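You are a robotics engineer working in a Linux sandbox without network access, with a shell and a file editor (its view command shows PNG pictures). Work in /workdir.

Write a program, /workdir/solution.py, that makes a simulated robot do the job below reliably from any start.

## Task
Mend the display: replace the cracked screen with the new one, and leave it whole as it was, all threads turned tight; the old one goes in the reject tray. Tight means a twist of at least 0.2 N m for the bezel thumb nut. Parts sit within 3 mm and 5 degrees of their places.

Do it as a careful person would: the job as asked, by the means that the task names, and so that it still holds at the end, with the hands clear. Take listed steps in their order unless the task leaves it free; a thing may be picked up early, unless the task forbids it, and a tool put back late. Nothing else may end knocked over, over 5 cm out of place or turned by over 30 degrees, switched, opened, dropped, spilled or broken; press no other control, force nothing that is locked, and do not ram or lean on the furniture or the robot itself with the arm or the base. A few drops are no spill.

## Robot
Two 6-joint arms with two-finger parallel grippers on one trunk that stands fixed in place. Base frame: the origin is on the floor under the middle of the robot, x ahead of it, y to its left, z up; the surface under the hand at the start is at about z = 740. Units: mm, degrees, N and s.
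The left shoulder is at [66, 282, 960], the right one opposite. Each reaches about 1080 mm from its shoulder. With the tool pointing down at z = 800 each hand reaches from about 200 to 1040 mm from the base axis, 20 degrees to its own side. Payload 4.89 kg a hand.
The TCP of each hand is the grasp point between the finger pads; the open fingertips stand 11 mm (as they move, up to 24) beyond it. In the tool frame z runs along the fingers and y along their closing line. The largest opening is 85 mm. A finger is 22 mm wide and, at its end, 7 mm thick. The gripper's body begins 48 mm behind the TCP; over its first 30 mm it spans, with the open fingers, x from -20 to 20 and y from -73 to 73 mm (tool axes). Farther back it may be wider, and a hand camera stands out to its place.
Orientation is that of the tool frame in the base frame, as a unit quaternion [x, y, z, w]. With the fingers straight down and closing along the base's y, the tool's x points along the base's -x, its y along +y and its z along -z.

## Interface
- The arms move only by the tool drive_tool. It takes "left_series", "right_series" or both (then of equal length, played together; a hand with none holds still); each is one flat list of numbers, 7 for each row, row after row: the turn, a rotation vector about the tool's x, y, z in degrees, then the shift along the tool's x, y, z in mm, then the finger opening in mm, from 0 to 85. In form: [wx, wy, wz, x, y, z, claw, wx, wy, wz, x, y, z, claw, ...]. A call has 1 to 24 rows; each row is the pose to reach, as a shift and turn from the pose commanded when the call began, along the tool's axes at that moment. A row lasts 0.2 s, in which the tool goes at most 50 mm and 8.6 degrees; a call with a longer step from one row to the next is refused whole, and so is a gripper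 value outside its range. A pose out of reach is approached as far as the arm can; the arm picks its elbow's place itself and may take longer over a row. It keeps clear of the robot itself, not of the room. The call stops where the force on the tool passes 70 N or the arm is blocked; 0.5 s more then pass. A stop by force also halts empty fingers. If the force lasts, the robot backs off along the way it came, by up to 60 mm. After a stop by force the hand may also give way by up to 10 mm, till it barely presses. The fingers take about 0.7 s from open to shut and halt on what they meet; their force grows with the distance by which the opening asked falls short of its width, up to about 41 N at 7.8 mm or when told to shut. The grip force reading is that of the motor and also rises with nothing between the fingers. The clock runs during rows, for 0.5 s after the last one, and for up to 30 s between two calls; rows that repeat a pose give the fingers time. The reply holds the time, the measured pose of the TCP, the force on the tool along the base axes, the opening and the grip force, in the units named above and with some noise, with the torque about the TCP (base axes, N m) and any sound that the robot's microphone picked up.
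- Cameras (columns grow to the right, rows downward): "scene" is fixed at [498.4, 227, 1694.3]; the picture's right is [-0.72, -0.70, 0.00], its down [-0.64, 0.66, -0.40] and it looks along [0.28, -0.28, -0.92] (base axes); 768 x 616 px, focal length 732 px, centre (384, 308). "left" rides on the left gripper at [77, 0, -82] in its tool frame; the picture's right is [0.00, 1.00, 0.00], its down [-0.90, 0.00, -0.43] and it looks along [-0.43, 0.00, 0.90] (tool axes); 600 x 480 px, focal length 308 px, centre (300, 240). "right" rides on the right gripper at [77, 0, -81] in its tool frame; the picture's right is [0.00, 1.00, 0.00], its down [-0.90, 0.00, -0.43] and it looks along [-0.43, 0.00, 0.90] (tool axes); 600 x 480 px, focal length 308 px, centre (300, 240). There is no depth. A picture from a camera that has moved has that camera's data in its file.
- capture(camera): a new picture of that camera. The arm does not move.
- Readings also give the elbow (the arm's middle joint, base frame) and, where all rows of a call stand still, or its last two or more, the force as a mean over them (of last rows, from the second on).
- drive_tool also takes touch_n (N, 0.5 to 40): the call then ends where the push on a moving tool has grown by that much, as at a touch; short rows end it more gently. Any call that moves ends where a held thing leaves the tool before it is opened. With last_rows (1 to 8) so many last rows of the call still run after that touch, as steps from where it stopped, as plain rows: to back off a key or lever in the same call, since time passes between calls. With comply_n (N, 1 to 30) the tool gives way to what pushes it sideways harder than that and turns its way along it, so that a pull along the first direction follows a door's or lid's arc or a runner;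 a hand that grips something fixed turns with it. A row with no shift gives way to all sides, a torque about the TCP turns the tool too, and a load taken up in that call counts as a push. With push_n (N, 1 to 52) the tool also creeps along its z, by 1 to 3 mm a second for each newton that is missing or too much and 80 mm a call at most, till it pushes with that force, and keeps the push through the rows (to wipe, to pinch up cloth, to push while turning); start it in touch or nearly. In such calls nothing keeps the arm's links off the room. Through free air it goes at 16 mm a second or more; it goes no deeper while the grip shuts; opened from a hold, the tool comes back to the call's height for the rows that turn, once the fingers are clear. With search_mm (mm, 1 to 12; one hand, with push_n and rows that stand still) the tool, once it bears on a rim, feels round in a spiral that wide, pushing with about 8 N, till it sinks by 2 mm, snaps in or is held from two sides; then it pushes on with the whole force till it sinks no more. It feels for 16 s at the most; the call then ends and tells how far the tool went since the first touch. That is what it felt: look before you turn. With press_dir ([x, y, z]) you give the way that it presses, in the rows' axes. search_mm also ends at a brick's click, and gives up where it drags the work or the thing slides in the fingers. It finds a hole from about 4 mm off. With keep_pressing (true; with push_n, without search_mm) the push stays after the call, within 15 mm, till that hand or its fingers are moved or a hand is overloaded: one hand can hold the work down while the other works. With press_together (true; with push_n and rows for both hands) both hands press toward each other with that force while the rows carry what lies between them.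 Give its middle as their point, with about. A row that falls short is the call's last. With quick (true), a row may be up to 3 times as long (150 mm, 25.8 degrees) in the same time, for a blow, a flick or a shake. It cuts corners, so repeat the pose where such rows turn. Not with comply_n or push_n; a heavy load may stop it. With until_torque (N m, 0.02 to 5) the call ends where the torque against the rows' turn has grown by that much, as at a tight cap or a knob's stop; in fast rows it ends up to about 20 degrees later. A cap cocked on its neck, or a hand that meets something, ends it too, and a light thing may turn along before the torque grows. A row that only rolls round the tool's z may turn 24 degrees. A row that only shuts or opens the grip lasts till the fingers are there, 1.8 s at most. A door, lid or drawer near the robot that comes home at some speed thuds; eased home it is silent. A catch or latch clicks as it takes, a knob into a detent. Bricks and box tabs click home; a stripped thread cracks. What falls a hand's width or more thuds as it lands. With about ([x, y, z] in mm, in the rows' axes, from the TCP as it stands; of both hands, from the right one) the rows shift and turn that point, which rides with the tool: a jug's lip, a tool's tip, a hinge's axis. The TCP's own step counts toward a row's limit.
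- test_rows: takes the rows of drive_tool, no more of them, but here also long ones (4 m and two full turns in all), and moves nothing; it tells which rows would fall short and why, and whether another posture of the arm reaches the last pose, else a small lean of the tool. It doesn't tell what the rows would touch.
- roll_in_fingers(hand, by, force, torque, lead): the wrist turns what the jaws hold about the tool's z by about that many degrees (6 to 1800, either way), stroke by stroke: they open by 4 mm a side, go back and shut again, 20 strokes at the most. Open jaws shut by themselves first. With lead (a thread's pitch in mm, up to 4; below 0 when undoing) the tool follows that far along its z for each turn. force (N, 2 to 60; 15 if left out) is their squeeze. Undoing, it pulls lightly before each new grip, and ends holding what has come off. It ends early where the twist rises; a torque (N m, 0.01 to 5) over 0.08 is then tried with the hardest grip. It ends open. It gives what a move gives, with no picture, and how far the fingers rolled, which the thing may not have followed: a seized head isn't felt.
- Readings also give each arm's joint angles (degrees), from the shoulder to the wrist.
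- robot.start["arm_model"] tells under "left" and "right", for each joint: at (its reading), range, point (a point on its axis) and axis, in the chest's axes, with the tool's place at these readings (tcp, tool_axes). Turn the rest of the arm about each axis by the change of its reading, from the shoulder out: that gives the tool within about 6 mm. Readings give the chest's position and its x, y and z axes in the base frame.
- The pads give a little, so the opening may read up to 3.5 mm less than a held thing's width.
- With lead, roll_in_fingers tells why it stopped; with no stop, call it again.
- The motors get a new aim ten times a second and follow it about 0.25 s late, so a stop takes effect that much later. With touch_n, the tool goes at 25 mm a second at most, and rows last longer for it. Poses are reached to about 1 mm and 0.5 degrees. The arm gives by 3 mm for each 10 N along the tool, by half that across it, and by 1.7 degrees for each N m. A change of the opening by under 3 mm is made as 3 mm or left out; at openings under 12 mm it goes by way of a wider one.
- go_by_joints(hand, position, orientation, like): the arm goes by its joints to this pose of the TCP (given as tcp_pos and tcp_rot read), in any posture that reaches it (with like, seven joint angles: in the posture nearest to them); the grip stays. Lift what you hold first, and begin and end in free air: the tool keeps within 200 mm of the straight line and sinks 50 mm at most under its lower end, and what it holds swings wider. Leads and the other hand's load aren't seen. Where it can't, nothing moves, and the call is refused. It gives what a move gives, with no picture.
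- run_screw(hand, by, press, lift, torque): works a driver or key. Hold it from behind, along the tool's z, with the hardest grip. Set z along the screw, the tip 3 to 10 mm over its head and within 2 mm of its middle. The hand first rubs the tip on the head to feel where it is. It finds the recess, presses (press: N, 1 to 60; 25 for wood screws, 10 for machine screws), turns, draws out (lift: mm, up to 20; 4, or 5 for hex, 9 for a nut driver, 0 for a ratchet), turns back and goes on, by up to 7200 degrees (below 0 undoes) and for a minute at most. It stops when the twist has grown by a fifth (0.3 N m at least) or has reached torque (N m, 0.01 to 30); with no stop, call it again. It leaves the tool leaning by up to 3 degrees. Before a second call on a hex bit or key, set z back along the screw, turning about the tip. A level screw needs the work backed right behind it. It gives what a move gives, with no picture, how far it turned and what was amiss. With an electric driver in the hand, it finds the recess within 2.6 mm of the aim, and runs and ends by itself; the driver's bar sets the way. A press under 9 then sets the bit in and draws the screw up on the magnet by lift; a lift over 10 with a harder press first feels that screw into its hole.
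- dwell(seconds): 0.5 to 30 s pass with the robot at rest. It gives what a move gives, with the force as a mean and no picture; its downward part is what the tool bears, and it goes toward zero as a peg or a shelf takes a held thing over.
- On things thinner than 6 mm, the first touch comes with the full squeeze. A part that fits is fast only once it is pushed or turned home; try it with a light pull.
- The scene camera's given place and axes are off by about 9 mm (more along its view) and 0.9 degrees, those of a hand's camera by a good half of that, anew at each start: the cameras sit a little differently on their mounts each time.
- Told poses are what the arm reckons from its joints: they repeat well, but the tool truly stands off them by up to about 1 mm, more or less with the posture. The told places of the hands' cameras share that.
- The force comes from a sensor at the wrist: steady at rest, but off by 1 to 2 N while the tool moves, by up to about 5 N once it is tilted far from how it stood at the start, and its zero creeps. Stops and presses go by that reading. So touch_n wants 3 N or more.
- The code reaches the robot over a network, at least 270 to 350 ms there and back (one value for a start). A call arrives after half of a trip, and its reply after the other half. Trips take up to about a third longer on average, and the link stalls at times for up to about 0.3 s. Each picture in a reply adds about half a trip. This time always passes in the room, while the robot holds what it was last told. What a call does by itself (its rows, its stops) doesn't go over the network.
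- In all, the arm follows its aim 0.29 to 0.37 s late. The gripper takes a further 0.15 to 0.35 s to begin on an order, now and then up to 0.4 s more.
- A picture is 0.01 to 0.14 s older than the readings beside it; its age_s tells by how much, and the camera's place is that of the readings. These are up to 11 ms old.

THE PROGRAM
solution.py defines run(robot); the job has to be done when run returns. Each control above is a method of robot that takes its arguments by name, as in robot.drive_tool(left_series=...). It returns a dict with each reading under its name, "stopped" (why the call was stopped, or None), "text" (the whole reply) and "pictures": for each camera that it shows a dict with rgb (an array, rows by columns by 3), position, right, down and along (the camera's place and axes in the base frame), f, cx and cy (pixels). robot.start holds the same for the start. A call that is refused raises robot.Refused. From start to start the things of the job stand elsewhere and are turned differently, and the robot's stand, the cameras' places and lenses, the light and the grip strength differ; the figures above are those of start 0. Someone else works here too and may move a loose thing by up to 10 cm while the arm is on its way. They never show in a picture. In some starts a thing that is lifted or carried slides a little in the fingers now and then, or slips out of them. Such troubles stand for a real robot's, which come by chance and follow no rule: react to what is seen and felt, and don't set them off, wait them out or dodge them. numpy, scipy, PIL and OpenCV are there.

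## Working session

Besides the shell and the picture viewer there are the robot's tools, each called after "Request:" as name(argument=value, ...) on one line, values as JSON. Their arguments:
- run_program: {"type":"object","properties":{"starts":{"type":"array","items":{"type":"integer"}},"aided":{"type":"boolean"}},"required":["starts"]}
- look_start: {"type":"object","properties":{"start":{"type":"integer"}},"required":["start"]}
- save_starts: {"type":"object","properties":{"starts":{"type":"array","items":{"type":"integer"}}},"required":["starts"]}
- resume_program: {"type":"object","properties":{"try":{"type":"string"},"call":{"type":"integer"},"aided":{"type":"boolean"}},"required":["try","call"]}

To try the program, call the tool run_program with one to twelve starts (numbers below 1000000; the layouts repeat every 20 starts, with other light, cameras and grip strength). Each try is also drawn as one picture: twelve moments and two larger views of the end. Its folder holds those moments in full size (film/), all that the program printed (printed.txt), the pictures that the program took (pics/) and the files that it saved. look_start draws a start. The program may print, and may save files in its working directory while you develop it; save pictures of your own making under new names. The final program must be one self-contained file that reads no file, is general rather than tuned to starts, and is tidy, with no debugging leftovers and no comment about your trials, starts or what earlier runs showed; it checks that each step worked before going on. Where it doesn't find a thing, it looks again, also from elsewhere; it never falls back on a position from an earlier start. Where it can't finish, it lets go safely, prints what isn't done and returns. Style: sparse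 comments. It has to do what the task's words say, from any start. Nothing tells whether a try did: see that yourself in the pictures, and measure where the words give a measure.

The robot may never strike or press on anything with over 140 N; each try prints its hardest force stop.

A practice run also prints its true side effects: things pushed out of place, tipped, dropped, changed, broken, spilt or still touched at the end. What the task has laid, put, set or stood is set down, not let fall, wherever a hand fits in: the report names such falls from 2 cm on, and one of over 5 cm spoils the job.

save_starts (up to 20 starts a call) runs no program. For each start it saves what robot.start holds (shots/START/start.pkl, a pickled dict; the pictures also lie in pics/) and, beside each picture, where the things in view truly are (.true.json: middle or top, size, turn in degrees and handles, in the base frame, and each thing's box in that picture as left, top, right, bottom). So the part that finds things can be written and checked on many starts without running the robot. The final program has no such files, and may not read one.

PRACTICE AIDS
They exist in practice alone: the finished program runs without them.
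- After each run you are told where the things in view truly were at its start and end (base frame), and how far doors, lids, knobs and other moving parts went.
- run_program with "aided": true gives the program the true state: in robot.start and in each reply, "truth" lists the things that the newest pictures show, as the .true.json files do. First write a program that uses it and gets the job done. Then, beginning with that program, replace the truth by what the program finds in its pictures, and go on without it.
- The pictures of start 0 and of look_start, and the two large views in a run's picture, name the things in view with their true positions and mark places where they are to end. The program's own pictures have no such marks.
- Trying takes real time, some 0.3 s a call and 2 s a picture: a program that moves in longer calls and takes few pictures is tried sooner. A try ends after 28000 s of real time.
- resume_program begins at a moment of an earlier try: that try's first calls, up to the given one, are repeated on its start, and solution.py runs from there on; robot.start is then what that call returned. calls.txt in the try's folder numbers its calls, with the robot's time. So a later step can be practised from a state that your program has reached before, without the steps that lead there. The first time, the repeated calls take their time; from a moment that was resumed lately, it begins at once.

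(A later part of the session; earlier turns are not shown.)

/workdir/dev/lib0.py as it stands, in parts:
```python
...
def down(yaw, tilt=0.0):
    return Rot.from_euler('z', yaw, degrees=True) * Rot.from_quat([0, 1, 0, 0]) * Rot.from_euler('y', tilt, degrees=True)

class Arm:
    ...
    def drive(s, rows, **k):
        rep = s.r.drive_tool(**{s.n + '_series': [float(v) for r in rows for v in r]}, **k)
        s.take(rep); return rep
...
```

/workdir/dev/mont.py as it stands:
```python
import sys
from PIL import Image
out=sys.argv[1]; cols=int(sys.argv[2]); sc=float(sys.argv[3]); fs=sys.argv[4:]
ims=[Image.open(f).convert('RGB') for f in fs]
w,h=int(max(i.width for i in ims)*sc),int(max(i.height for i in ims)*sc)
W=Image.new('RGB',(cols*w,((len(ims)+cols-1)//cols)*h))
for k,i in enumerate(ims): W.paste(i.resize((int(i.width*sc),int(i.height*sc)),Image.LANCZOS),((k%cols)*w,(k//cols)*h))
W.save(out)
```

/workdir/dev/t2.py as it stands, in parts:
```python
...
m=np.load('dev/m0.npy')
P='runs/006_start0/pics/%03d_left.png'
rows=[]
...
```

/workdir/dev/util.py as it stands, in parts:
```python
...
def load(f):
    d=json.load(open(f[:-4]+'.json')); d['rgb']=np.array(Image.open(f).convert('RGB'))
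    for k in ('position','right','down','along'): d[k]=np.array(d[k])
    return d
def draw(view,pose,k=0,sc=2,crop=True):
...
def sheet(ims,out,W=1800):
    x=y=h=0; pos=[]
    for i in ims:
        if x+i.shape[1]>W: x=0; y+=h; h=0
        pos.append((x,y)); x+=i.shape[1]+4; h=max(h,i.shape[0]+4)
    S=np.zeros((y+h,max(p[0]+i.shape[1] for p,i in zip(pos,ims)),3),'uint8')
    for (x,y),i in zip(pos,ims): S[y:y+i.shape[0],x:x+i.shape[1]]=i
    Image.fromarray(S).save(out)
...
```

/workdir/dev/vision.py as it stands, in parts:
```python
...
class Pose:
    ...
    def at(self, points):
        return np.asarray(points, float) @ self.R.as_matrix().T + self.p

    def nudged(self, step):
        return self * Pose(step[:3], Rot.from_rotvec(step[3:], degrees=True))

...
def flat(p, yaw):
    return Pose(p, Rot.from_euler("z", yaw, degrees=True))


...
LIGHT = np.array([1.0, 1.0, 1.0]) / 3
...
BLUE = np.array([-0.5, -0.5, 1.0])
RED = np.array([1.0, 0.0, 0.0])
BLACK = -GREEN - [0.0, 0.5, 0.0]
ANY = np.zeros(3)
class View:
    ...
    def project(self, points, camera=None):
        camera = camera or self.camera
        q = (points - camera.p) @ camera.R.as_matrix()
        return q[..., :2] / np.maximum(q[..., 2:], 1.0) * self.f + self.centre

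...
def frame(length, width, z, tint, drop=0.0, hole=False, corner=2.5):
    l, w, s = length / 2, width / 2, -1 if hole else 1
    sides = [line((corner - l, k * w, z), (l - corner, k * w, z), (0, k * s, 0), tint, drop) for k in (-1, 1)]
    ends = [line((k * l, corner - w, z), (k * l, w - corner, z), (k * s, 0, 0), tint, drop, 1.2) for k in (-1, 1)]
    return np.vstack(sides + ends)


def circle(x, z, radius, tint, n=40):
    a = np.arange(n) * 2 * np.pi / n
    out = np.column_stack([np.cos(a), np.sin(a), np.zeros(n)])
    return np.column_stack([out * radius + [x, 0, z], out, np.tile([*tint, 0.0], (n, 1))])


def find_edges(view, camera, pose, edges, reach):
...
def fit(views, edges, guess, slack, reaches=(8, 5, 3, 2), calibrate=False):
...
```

View /workdir/pics/a.png

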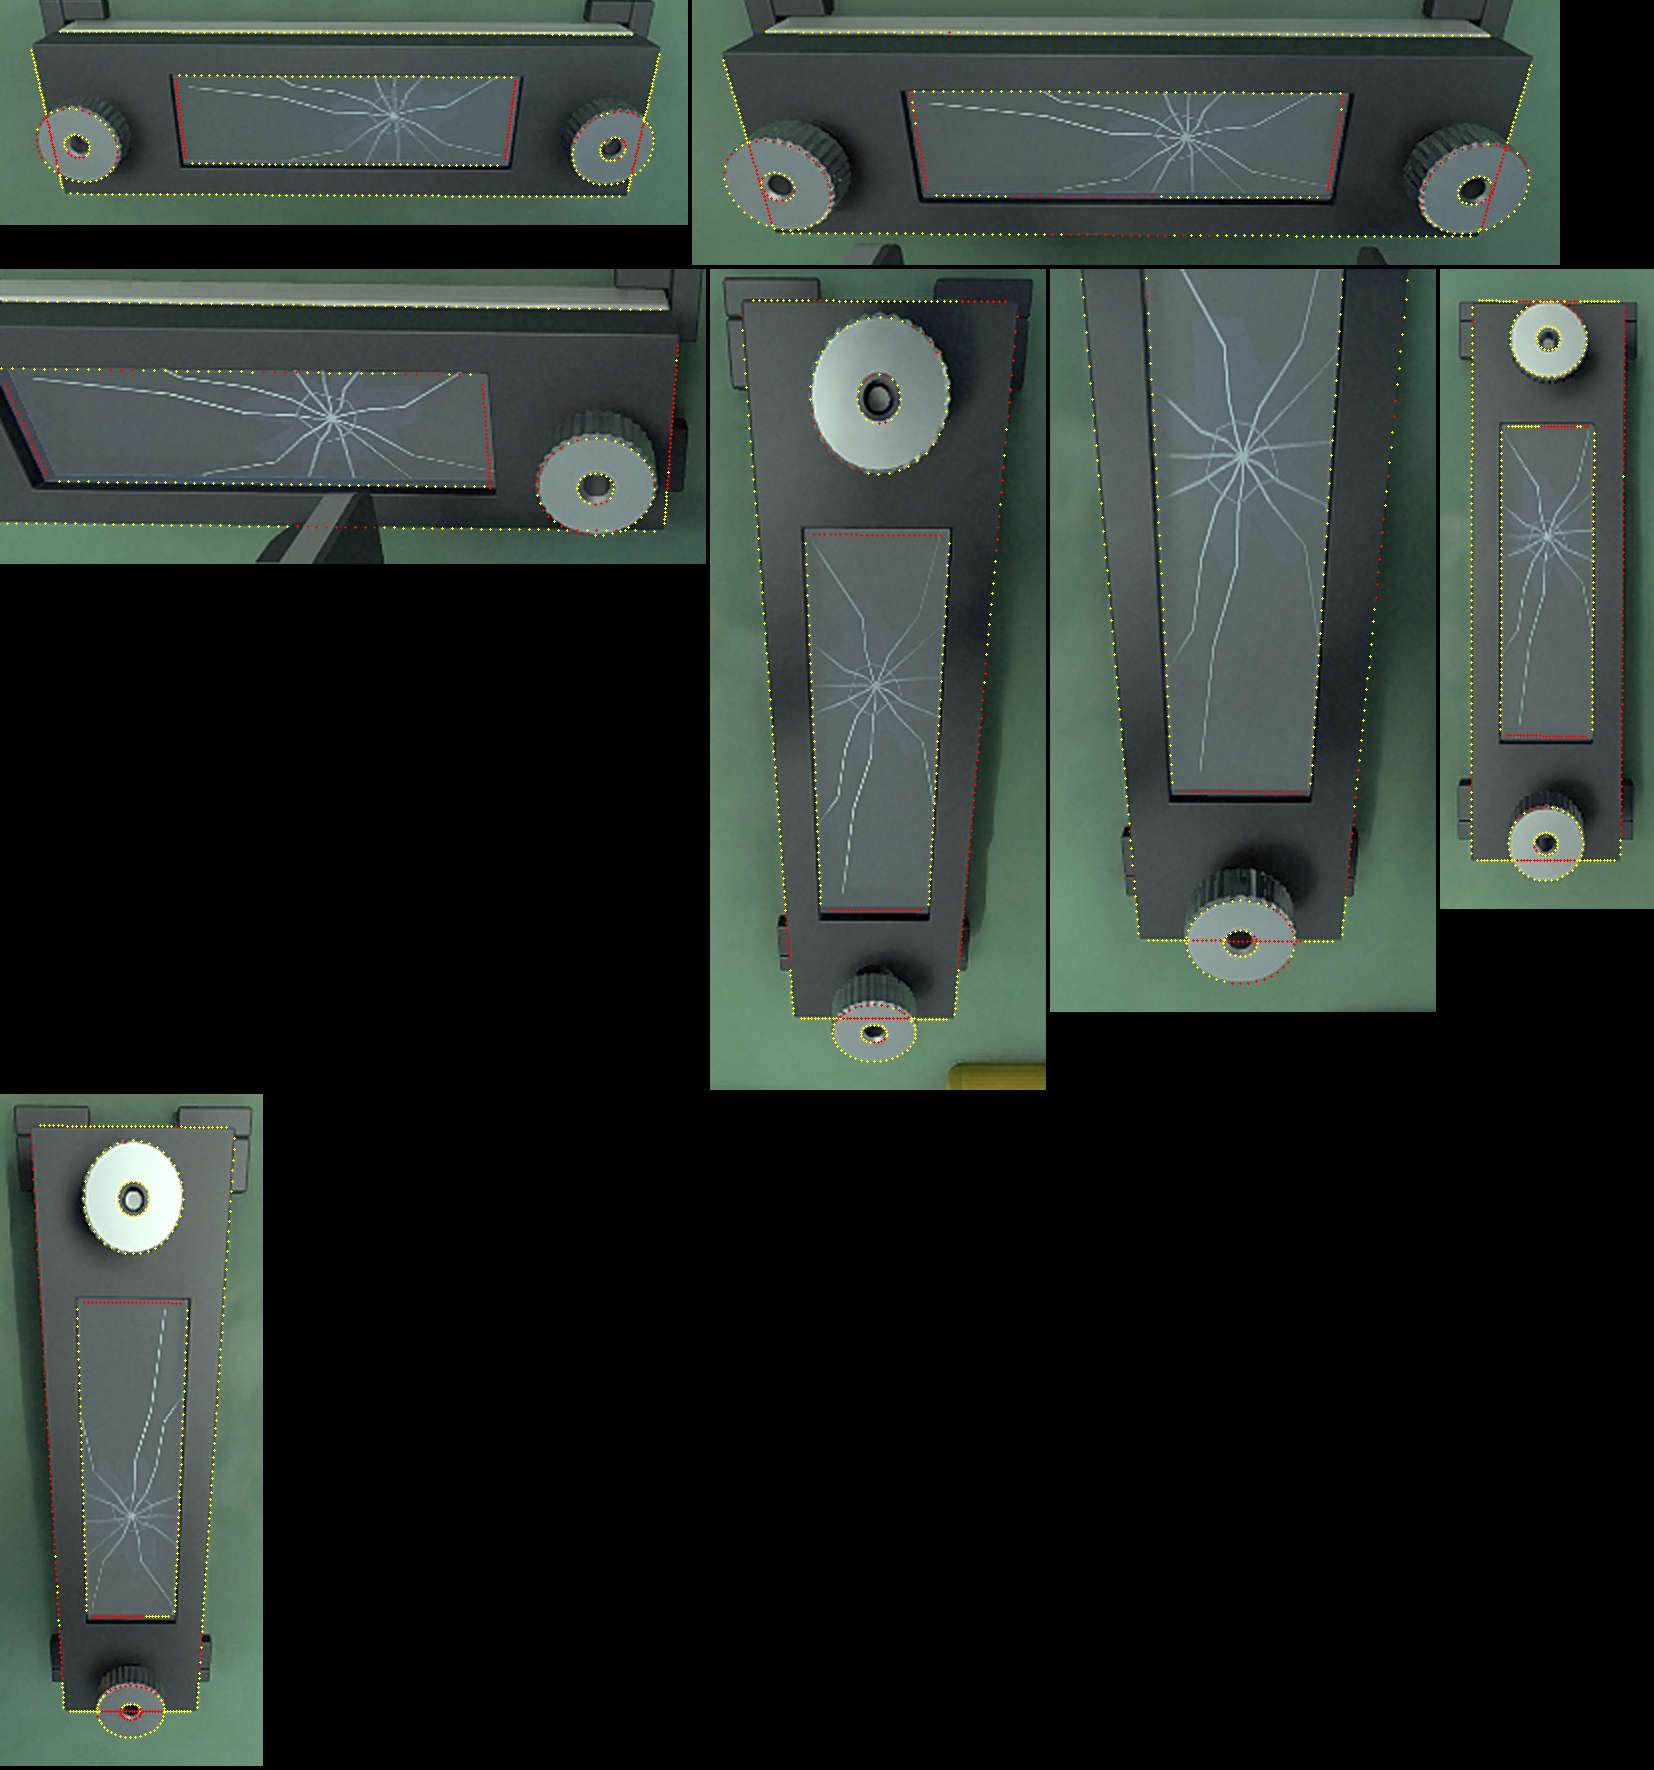

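```bash
cd /workdir; cat > dev/t4.py <<'E'
import sys,time; sys.path.insert(0,'dev')
from vision import *; from util import *
np.set_printoptions(suppress=True,linewidth=200)
P='runs/003_start0/pics/%03d_left.png'
V=[View(load(P%k)) for k in (3,6,8,11,13,15,18)]
parts={'outer':frame(204,55,0,BLACK,17),'nut':np.vstack([circle(k*84,20,12.3,ANY) for k in(-1,1)]),'hole':np.vstack([circle(k*84,20,3.8,-LIGHT,20) for k in(-1,1)]),'open':frame(117,34,0,-LIGHT,4,hole=True)}
E=np.vstack(list(parts.values()))
p=fit(V,E,flat((763,75,786),90),(5,5,.01,.1,.1,3),reaches=(14,10,6,4,3,2),calibrate=True); print(sp(p),p.fix.round(2))
found,res,good,hit=p.dbg
def run(mode):
    def f(x):
        pose=p.nudged([x[0],x[1],0,0,0,x[2]]); out=[]
        for i,(v,(P,n,px,s,h)) in enumerate(zip(V,found)):
            c=v.told.nudged(x[3:9])
            if 'v' in mode: c=c.nudged(x[11+6*i:17+6*i])
            q=(v.project(pose.at(P),c)-v.centre)/v.f
            if 'k' in mode: q=q*(1+x[9]*(q**2).sum(1,keepdims=True))
            if 'f' in mode: q=q*(1+x[10])
            out.append(((q*v.f+v.centre-px)*n).sum(1))
        return np.r_[np.concatenate(out)[hit], x[11:]/np.tile([.5,.5,.5,.2,.2,.2],len(V))]
    r=least_squares(f,np.r_[0,0,0,p.fix,0,0,np.zeros(6*len(V))],loss='soft_l1',f_scale=.5)
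    print(mode,round(r.cost,1),np.median(np.abs(r.fun[:hit.sum()])).round(3),(p.nudged([*r.x[:2],0,0,0,0]).p).round(2),r.x[3:11].round(3))
    if mode=='vk': print(r.x[11:].reshape(-1,6).round(2))
for m in ('','k','kf','v','vk','vkf'): run(m)
E
python3 dev/t4.py
```

```text
[763.75  73.91 786.  ] yaw 89.81 tilt 0.07 sup 0.76 [-0.7   1.11 -2.35 -0.44  0.08 -0.22]
 358.7 0.386 [763.79  73.9  786.  ] [-0.622  1.174 -2.347 -0.426  0.058 -0.219  1.798  2.063]
k 358.6 0.386 [763.79  73.9  786.  ] [-0.605  1.164 -2.396 -0.429  0.053 -0.223  0.001  2.737]
kf 354.7 0.363 [763.77  73.88 786.  ] [-0.634  1.217 -1.636 -0.41   0.057 -0.22   0.    -0.005]
v 296.5 0.277 [763.64  73.85 786.  ] [-1.102  0.894 -2.518 -0.522  0.188 -0.203 58.7   32.264]
vk 291.5 0.268 [763.56  73.79 786.  ] [-1.151  0.742 -2.178 -0.562  0.186 -0.167 -0.009 47.458]
[[ 0.26  0.22 -0.41  0.11 -0.12 -0.02]
 [-0.05  1.12 -0.09  0.52  0.02 -0.02]
 [-1.2   0.17 -0.5   0.08  0.47 -0.02]
 [-0.09  0.2   0.44  0.    0.    0.01]
 [ 0.06 -0.65 -0.1  -0.31 -0.01  0.  ]
 [-0.06 -0.6   0.29 -0.05 -0.02  0.01]
 [ 0.29 -1.11  0.41 -0.27 -0.02  0.05]]
vkf 291.5 0.268 [763.56  73.79 786.  ] [-1.151  0.736 -2.219 -0.563  0.186 -0.168 -0.008  0.   ]
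```

```bash
cd /workdir; cat > dev/dims.py <<'E'
import sys,time; sys.path.insert(0,'dev')
from vision import *; from util import *
np.set_printoptions(suppress=True,linewidth=200)
def dims(V,make,d0,pose,slack,calib=False,perview=True,first=(8,5,3,2)):
    names=list(d0); d=np.array([d0[k] for k in names],float); nd=len(d)
    p=fit(V,make(**d0),pose,slack,reaches=first,calibrate=calib)
    x=np.r_[np.zeros(6),p.fix if calib else np.zeros(6),d,np.zeros(6*len(V))]
    def cams(x): return [(v.told.nudged(x[6:12]) if calib else v.camera).nudged(x[12+nd+6*i:18+nd+6*i]) for i,v in enumerate(V)]
    for it in range(3):
        E=make(**dict(zip(names,x[12:12+nd])))
        F=[find_edges(v,c,p.nudged(x[:6]),E,2.5) for v,c in zip(V,cams(x))]
        face=[np.abs(f[0][:,2]-E[:,2])>1e-6 for f in F]; hit=np.concatenate([f[4] for f in F])
        def f(x):
            E=make(**dict(zip(names,x[12:12+nd]))); out=[]; pose=p.nudged(x[:6])
            for v,c,fc,(P,n,px,s,h) in zip(V,cams(x),face,F):
                P=E[:,:3].copy(); P[:,2]-=E[:,9]*fc
                out.append(((v.project(pose.at(P),c)-px)*n).sum(1))
            return np.r_[np.concatenate(out)[hit],x[:6]/slack,x[6:12]*.01,(x[12:12+nd]-d)*.3,x[12+nd:]/np.tile([.15,.15,.15,.04,.04,.04],len(V))*(1 if perview else 100)]
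        r=least_squares(f,x,loss='soft_l1',f_scale=.5,max_nfev=15); x=r.x
    print(sp(p.nudged(x[:6])),x[6:12].round(2),dict(zip(names,x[12:12+nd].round(2).tolist())),'med',np.median(np.abs(r.fun[:hit.sum()])).round(3))
    print(x[12+nd:].reshape(-1,6).round(2))
    return p,x[6:12]
def grow(E,dl,dw,dz=0):
    E=E.copy(); E[:,0]+=E[:,3]*dl; E[:,1]+=E[:,4]*dw; E[:,2]+=dz; return E
E
cat > dev/t5.py <<'E'
from dims import *
P='runs/003_start0/pics/%03d_left.png'
V=[View(load(P%k)) for k in (3,6,8,11,13,15,18)]
def make(ol,ow,od,il,iw,id,r,h,nz):
    return np.vstack([grow(frame(204,55,0,BLACK,od),ol,ow),grow(frame(117,34,0,-LIGHT,id,hole=True),il,iw)]+[circle(k*84,nz,r,ANY) for k in(-1,1)]+[circle(k*84,nz,h,-LIGHT,20) for k in(-1,1)])
p,m=dims(V,make,dict(ol=0,ow=0,od=17,il=0,iw=0,id=4,r=12.3,h=3.8,nz=20),flat((763,75,786),90),(5,5,.01,.1,.1,3),True,first=(14,10,6,4,3,2))
np.save('dev/m0.npy',m)
E
python3 dev/t5.py; python3 dev/mont.py pics/a.png 7 0.4 $(ls runs/006_start0/pics/*left.png)
```

```text
[763.81  73.82 786.  ] yaw 89.77 tilt 0.09 sup 0.00 [-0.74  1.87 -3.28 -0.31  0.08 -0.17] {'ol': 0.32, 'ow': 0.32, 'od': 14.89, 'il': -0.05, 'iw': -0.04, 'id': 2.88, 'r': 12.58, 'h': 3.47, 'nz': 19.86} med 0.258
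[[-0.07  0.07 -0.24 -0.01 -0.04  0.  ]
 [ 0.02 -0.27  0.07  0.03  0.01 -0.01]
 [-0.    0.01  0.01 -0.   -0.02 -0.  ]
 [-0.03  0.12  0.01  0.    0.01 -0.04]
 [ 0.05 -0.    0.01 -0.    0.01  0.01]
 [ 0.01 -0.35 -0.03  0.01  0.    0.02]
 [ 0.01  0.03  0.02 -0.03  0.    0.  ]]
```

```bash
cd /workdir; cat > dev/t6.py <<'E'
from dims import *
m=np.load('dev/m0.npy')
P='runs/006_start0/pics/%03d_left.png'
def vs(*k): return [View(load(P%i),m) for i in k]
ims=[]
V=vs(194,196,198,200)
def housing(pl,pw,ol,ow,cl,cz,cw,gx,gl,g1,g2,gw,sz,sr):
    E=[frame(pl,pw,0,-RED+0,corner=3),frame(ol,ow,0,RED,corner=5)[::2]]
    for k in(-1,1):
        for y in(-g2,-g1,g1,g2):
            E.append(frame(gl,gw,0,RED,corner=.8)+np.r_[k*gx,y,np.zeros(8)])
        E.append(circle(k*84,sz,sr,LIGHT,16))
        E.append(line((k*cl,-20,cz),(k*cl,20,cz),(k,0,0),BLACK,cz,1.2))
        E.append(line((k*cw,-20,cz),(k*cw,20,cz),(-k,0,0),BLACK,cz,1.2))
    return np.vstack(E)
import vision
_l=vision.line
def fixn(f):
    return f
d0=dict(pl=198.6,pw=49.2,ol=203,ow=54,cl=66.3,cz=14,cw=63.2,gx=21.2,gl=18.5,g1=2,g2=8.1,gw=2.4,sz=30,sr=2.1)
def mk(**d):
    E0=housing(**d0); 
    return housing(**d)
vision.line=lambda a,b,out,tint,drop=0.,step=2.5: np.column_stack([np.linspace(a,b,24 if np.linalg.norm(np.subtract(a,b))>25 else 5 if np.linalg.norm(np.subtract(a,b))>8 else 2),np.tile([*out,*tint,drop],(24 if np.linalg.norm(np.subtract(a,b))>25 else 5 if np.linalg.norm(np.subtract(a,b))>8 else 2,1))])
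line=vision.line
p,_=dims(V,housing,d0,flat((763.5,75,768),90),(3,3,.7,.1,.1,2),first=(4,3,2)); ims+=[draw(v,p,k) for k,v in enumerate(V)]
V=vs(157,159,162)
def window(ol,ow,od,il,iw,id): return np.vstack([frame(ol,ow,0,BLUE,od),frame(il,iw,0,BLUE,id,hole=True)])
p,_=dims(V,window,dict(ol=125,ow=42,od=5,il=119,iw=36,id=3),flat((763.5,76,782),90),(3,3,.7,.1,.1,2)); ims+=[draw(v,p,k) for k,v in enumerate(V)]
V=vs(172,203)
p,_=dims(V,window,dict(ol=125,ow=42,od=5,il=119,iw=36,id=3),flat((743.5,336,764),90),(3,3,.7,.1,.1,2)); ims+=[draw(v,p,k) for k,v in enumerate(V)]
def screen(ol,ow,il,iw): return np.vstack([frame(ol,ow,0,LIGHT),frame(il,iw,0,LIGHT,hole=True)])
V=vs(192)
p,_=dims(V,screen,dict(ol=125,ow=42,il=120,iw=37),flat((703.5,-186,768),90),(3,3,.1,.1,.1,2)); ims+=[draw(v,p,k) for k,v in enumerate(V)]
V=vs(174)
p,_=dims(V,screen,dict(ol=125,ow=42,il=120,iw=37),flat((763.5,75,777),90),(3,3,.1,.1,.1,2)); ims+=[draw(v,p,k) for k,v in enumerate(V)]
V=vs(155,172,203)
def bezel(ol,ow,od,h): return np.vstack([frame(ol,ow,0,BLACK,od)]+[circle(k*84,0,h,LIGHT,20) for k in(-1,1)])
p,_=dims(V,bezel,dict(ol=204,ow=55,od=16,h=4),flat((842.5,334,776),90),(3,3,.1,.1,.1,2)); ims+=[draw(v,p,k) for k,v in enumerate(V)]
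sheet(ims,'pics/a.png')
E
python3 dev/t6.py
```

```text
[763.73  74.97 769.6 ] yaw 89.56 tilt 0.14 sup 0.00 [ 0. -0.  0. -0.  0.  0.] {'pl': 197.91, 'pw': 48.98, 'ol': 202.34, 'ow': 54.11, 'cl': 65.98, 'cz': 12.83, 'cw': 63.14, 'gx': 21.02, 'gl': 18.16, 'g1': 1.99, 'g2': 7.98, 'gw': 2.21, 'sz': 30.18, 'sr': 1.99} med 0.212
[[ 0.08 -0.01  0.15 -0.13  0.01 -0.01]
 [-0.2   0.35  0.21 -0.03 -0.02 -0.02]
 [ 0.06  0.02 -0.24 -0.01  0.05  0.01]
 [ 0.23  0.04  0.   -0.01  0.01  0.01]]
[763.42  75.37 783.43] yaw 89.51 tilt 0.02 sup 0.00 [ 0. -0.  0. -0.  0. -0.] {'ol': 124.84, 'ow': 42.23, 'od': 3.69, 'il': 119.24, 'iw': 35.93, 'id': 0.53} med 0.152
[[-0.    0.05 -0.04 -0.02  0.    0.  ]
 [ 0.02  0.    0.03 -0.    0.   -0.  ]
 [-0.01 -0.02  0.02  0.01 -0.    0.  ]]
[743.83 335.65 765.36] yaw 90.00 tilt 0.04 sup 0.00 [-0.  0. -0. -0. -0.  0.] {'ol': 124.98, 'ow': 42.2, 'od': 2.69, 'il': 118.98, 'iw': 35.81, 'id': 0.73} med 0.089
[[ 0.05  0.1   0.01 -0.02  0.01 -0.  ]
 [ 0.1  -0.04 -0.02  0.01  0.03  0.  ]]
[ 703.18 -186.27  767.95] yaw 89.77 tilt 0.02 sup 0.00 [ 0.  0. -0.  0. -0. -0.] {'ol': 125.18, 'ow': 41.88, 'il': 119.65, 'iw': 36.17} med 0.112
[[ 0.  0. -0.  0.  0.  0.]]
[763.78  74.85 776.99] yaw 89.40 tilt 0.02 sup 0.00 [ 0. -0.  0. -0.  0.  0.] {'ol': 125.37, 'ow': 41.97, 'il': 119.81, 'iw': 36.23} med 0.098
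[[ 0. -0. -0.  0. -0. -0.]]
[843.63 334.04 776.32] yaw 89.83 tilt 0.13 sup 0.00 [-0. -0. -0.  0.  0. -0.] {'ol': 204.63, 'ow': 55.7, 'od': 15.55, 'h': 4.11} med 0.246
[[ 0.02  0.02  0.07 -0.01  0.    0.01]
 [-0.03 -0.1   0.09  0.02 -0.01 -0.02]
 [ 0.01  0.01 -0.01 -0.01  0.01  0.  ]]
```

View /workdir/pics/a.png

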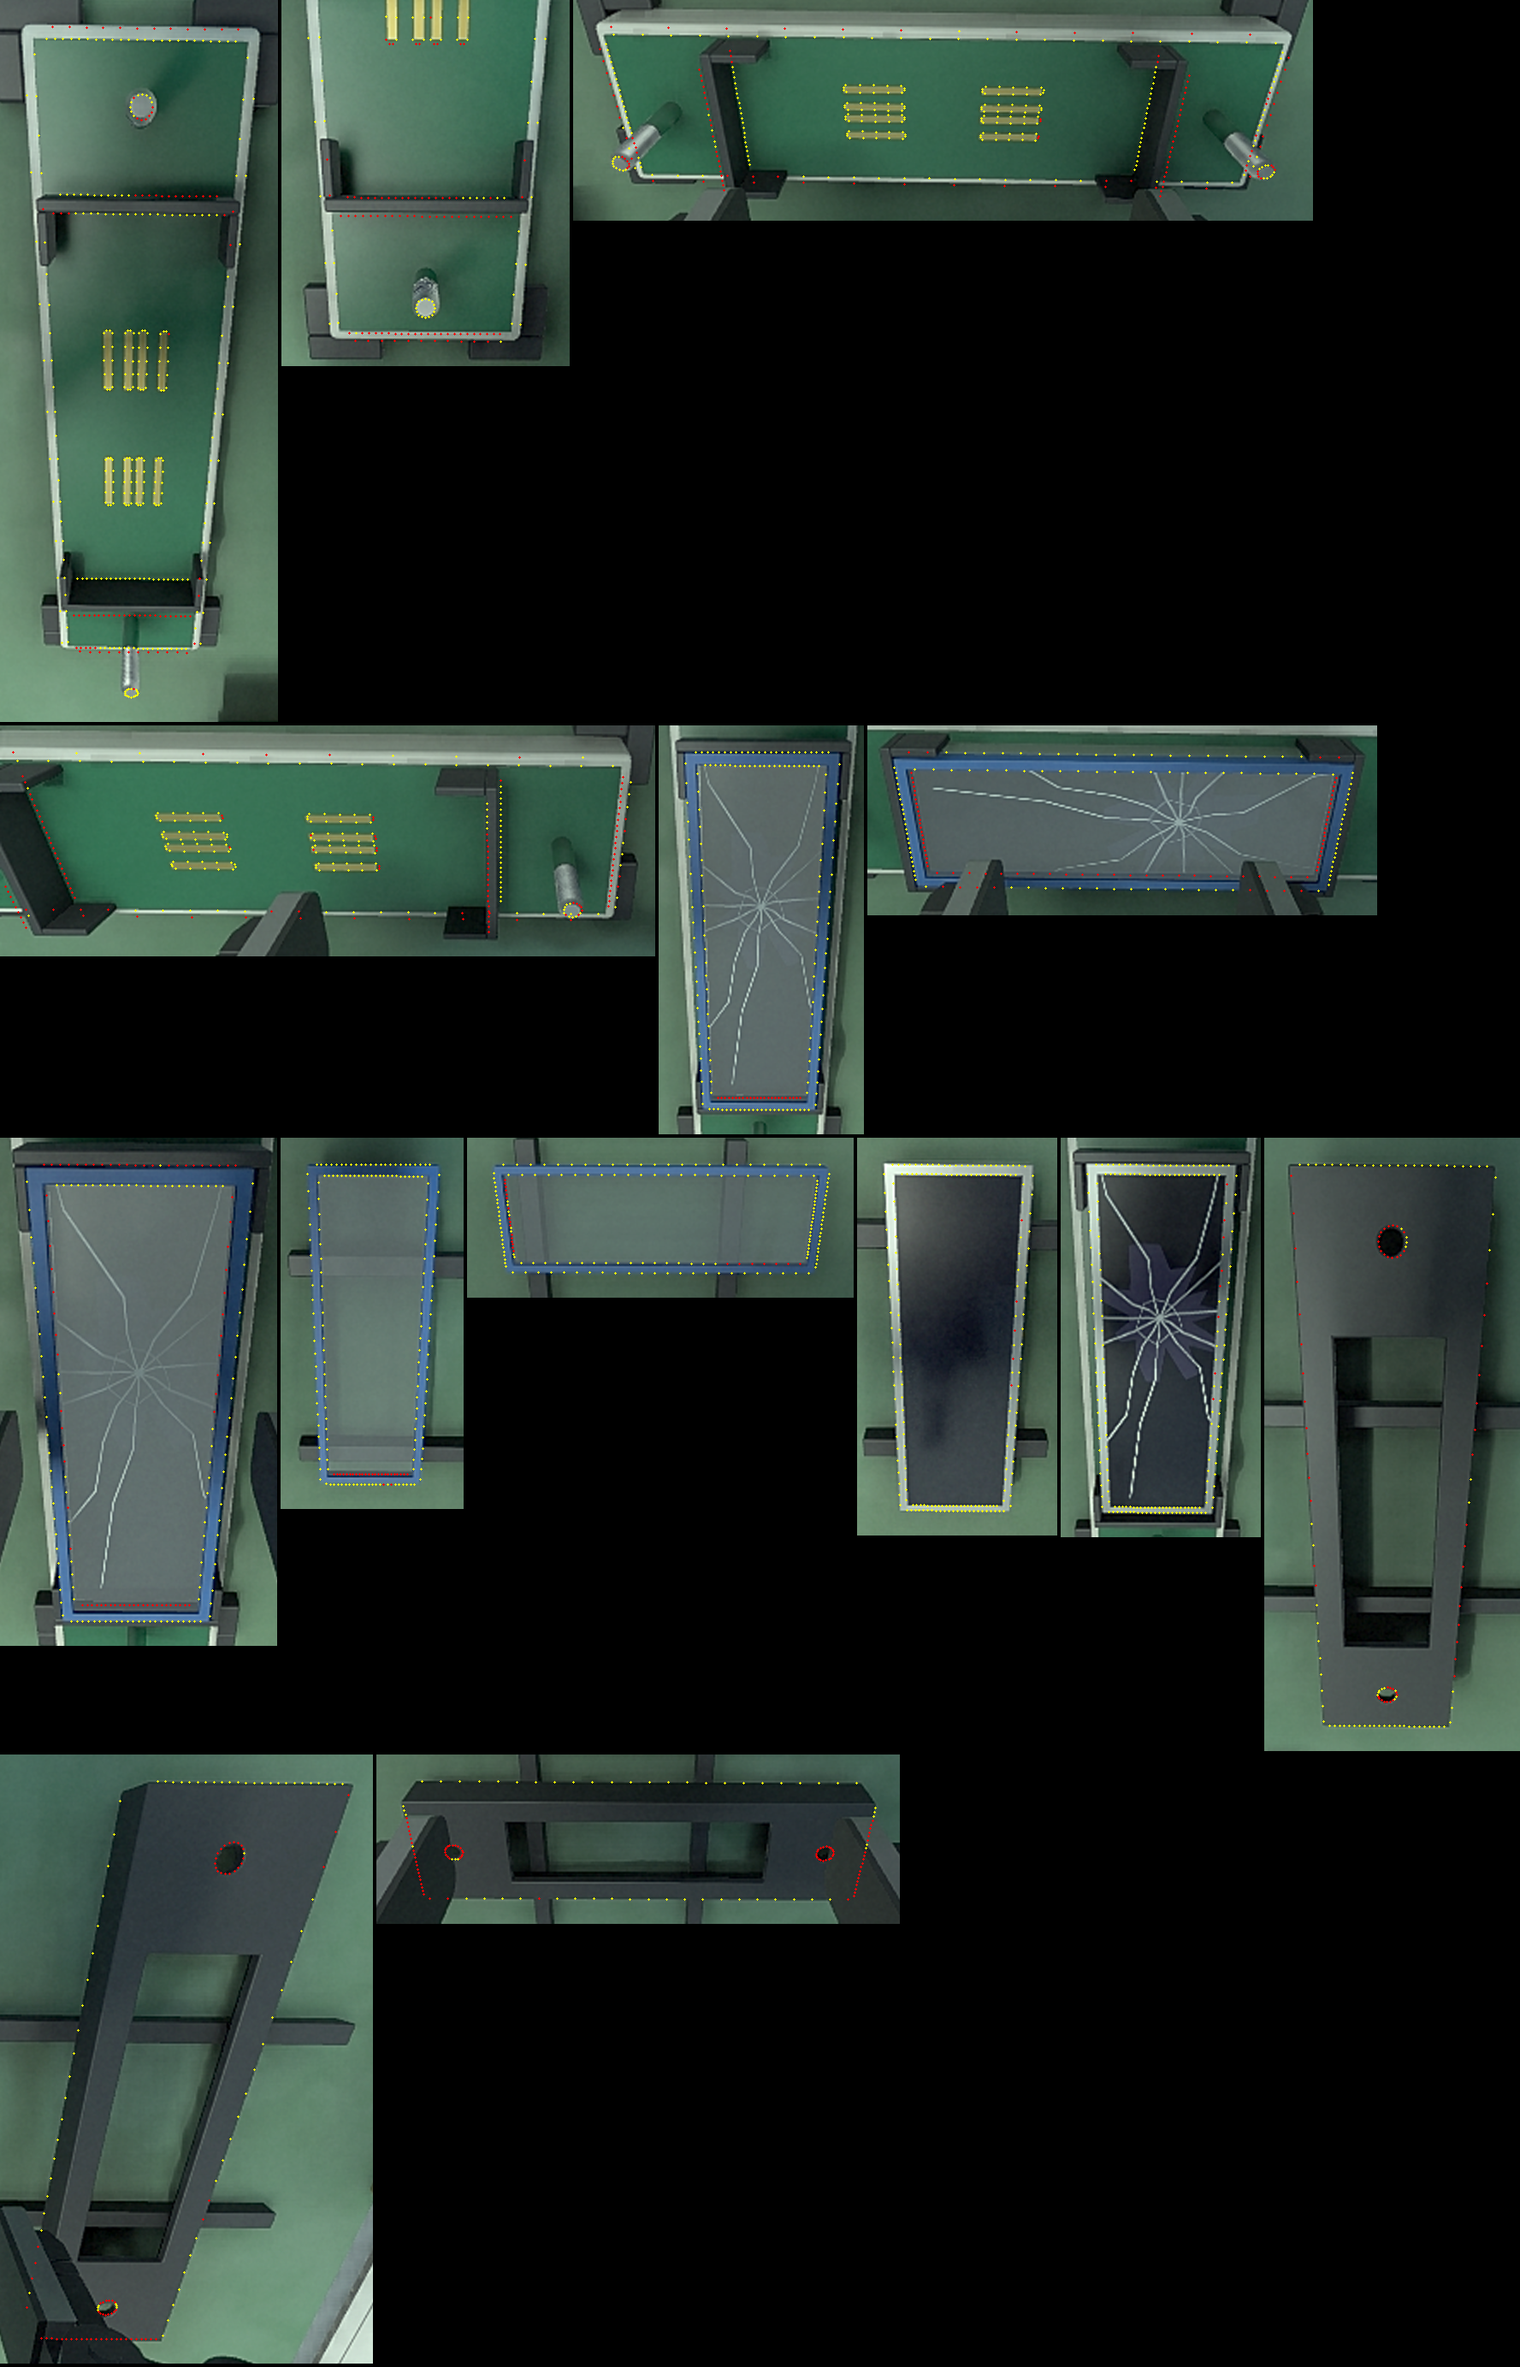

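```bash
cd /workdir; cat dev/lib0.py > solution.py; cat >> solution.py <<'E'
def run(robot):
    np.set_printoptions(suppress=True,precision=2)
    L=Arm(robot,'left')
    t0=time.time()
    P=L.p.copy(); R=L.R
    def to(p,Rn,n=1,hold=0,tag='',**k):
        nonlocal P,R
        d=R.inv().apply(np.array(p)-P); w=(R.inv()*Rn).as_rotvec(degrees=True)
        rows=[[*(w*i/n),*(d*i/n),60] for i in range(1,n+1)]
        L.drive(rows+rows[-1:]*hold,**k); dp=np.array(p)-P; P=np.array(p,float); R=Rn
        print(tag,L.rep['clock'],'step',dp,'err',L.p-P,(L.R*R.inv()).as_rotvec(degrees=True))
    to((750,75,900),down(-90),14); to((750,75,860),down(-90),2)
    for ax in range(3):
        for s in (.3,.3,.3,.3,-.3,-.3,-.3,-.3,1,-1):
            to(P+np.eye(3)[ax]*s,R)
    for s in (.2,.2,.2,-.2,-.2,-.2): to(P,Rot.from_euler('z',s,degrees=True)*R,tag='yaw')
    for i in range(4): to(P+(0,0,-5),R,2,tag='dn')
    for i in range(3): to(P+(0,0,-5),R,2,tag='dn touch',touch_n=4)
    for i in range(2):
        to(P+(0,40,20),R,2,tag='big'); to(P,R,1,tag='still');to(P+(0,-40,0),R,2,hold=3,tag='big hold'); to(P+(0,0,-20),R,8,tag='slow')
    print('real',time.time()-t0, time.strftime('%X'))
E
```

```text
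(no output)
```

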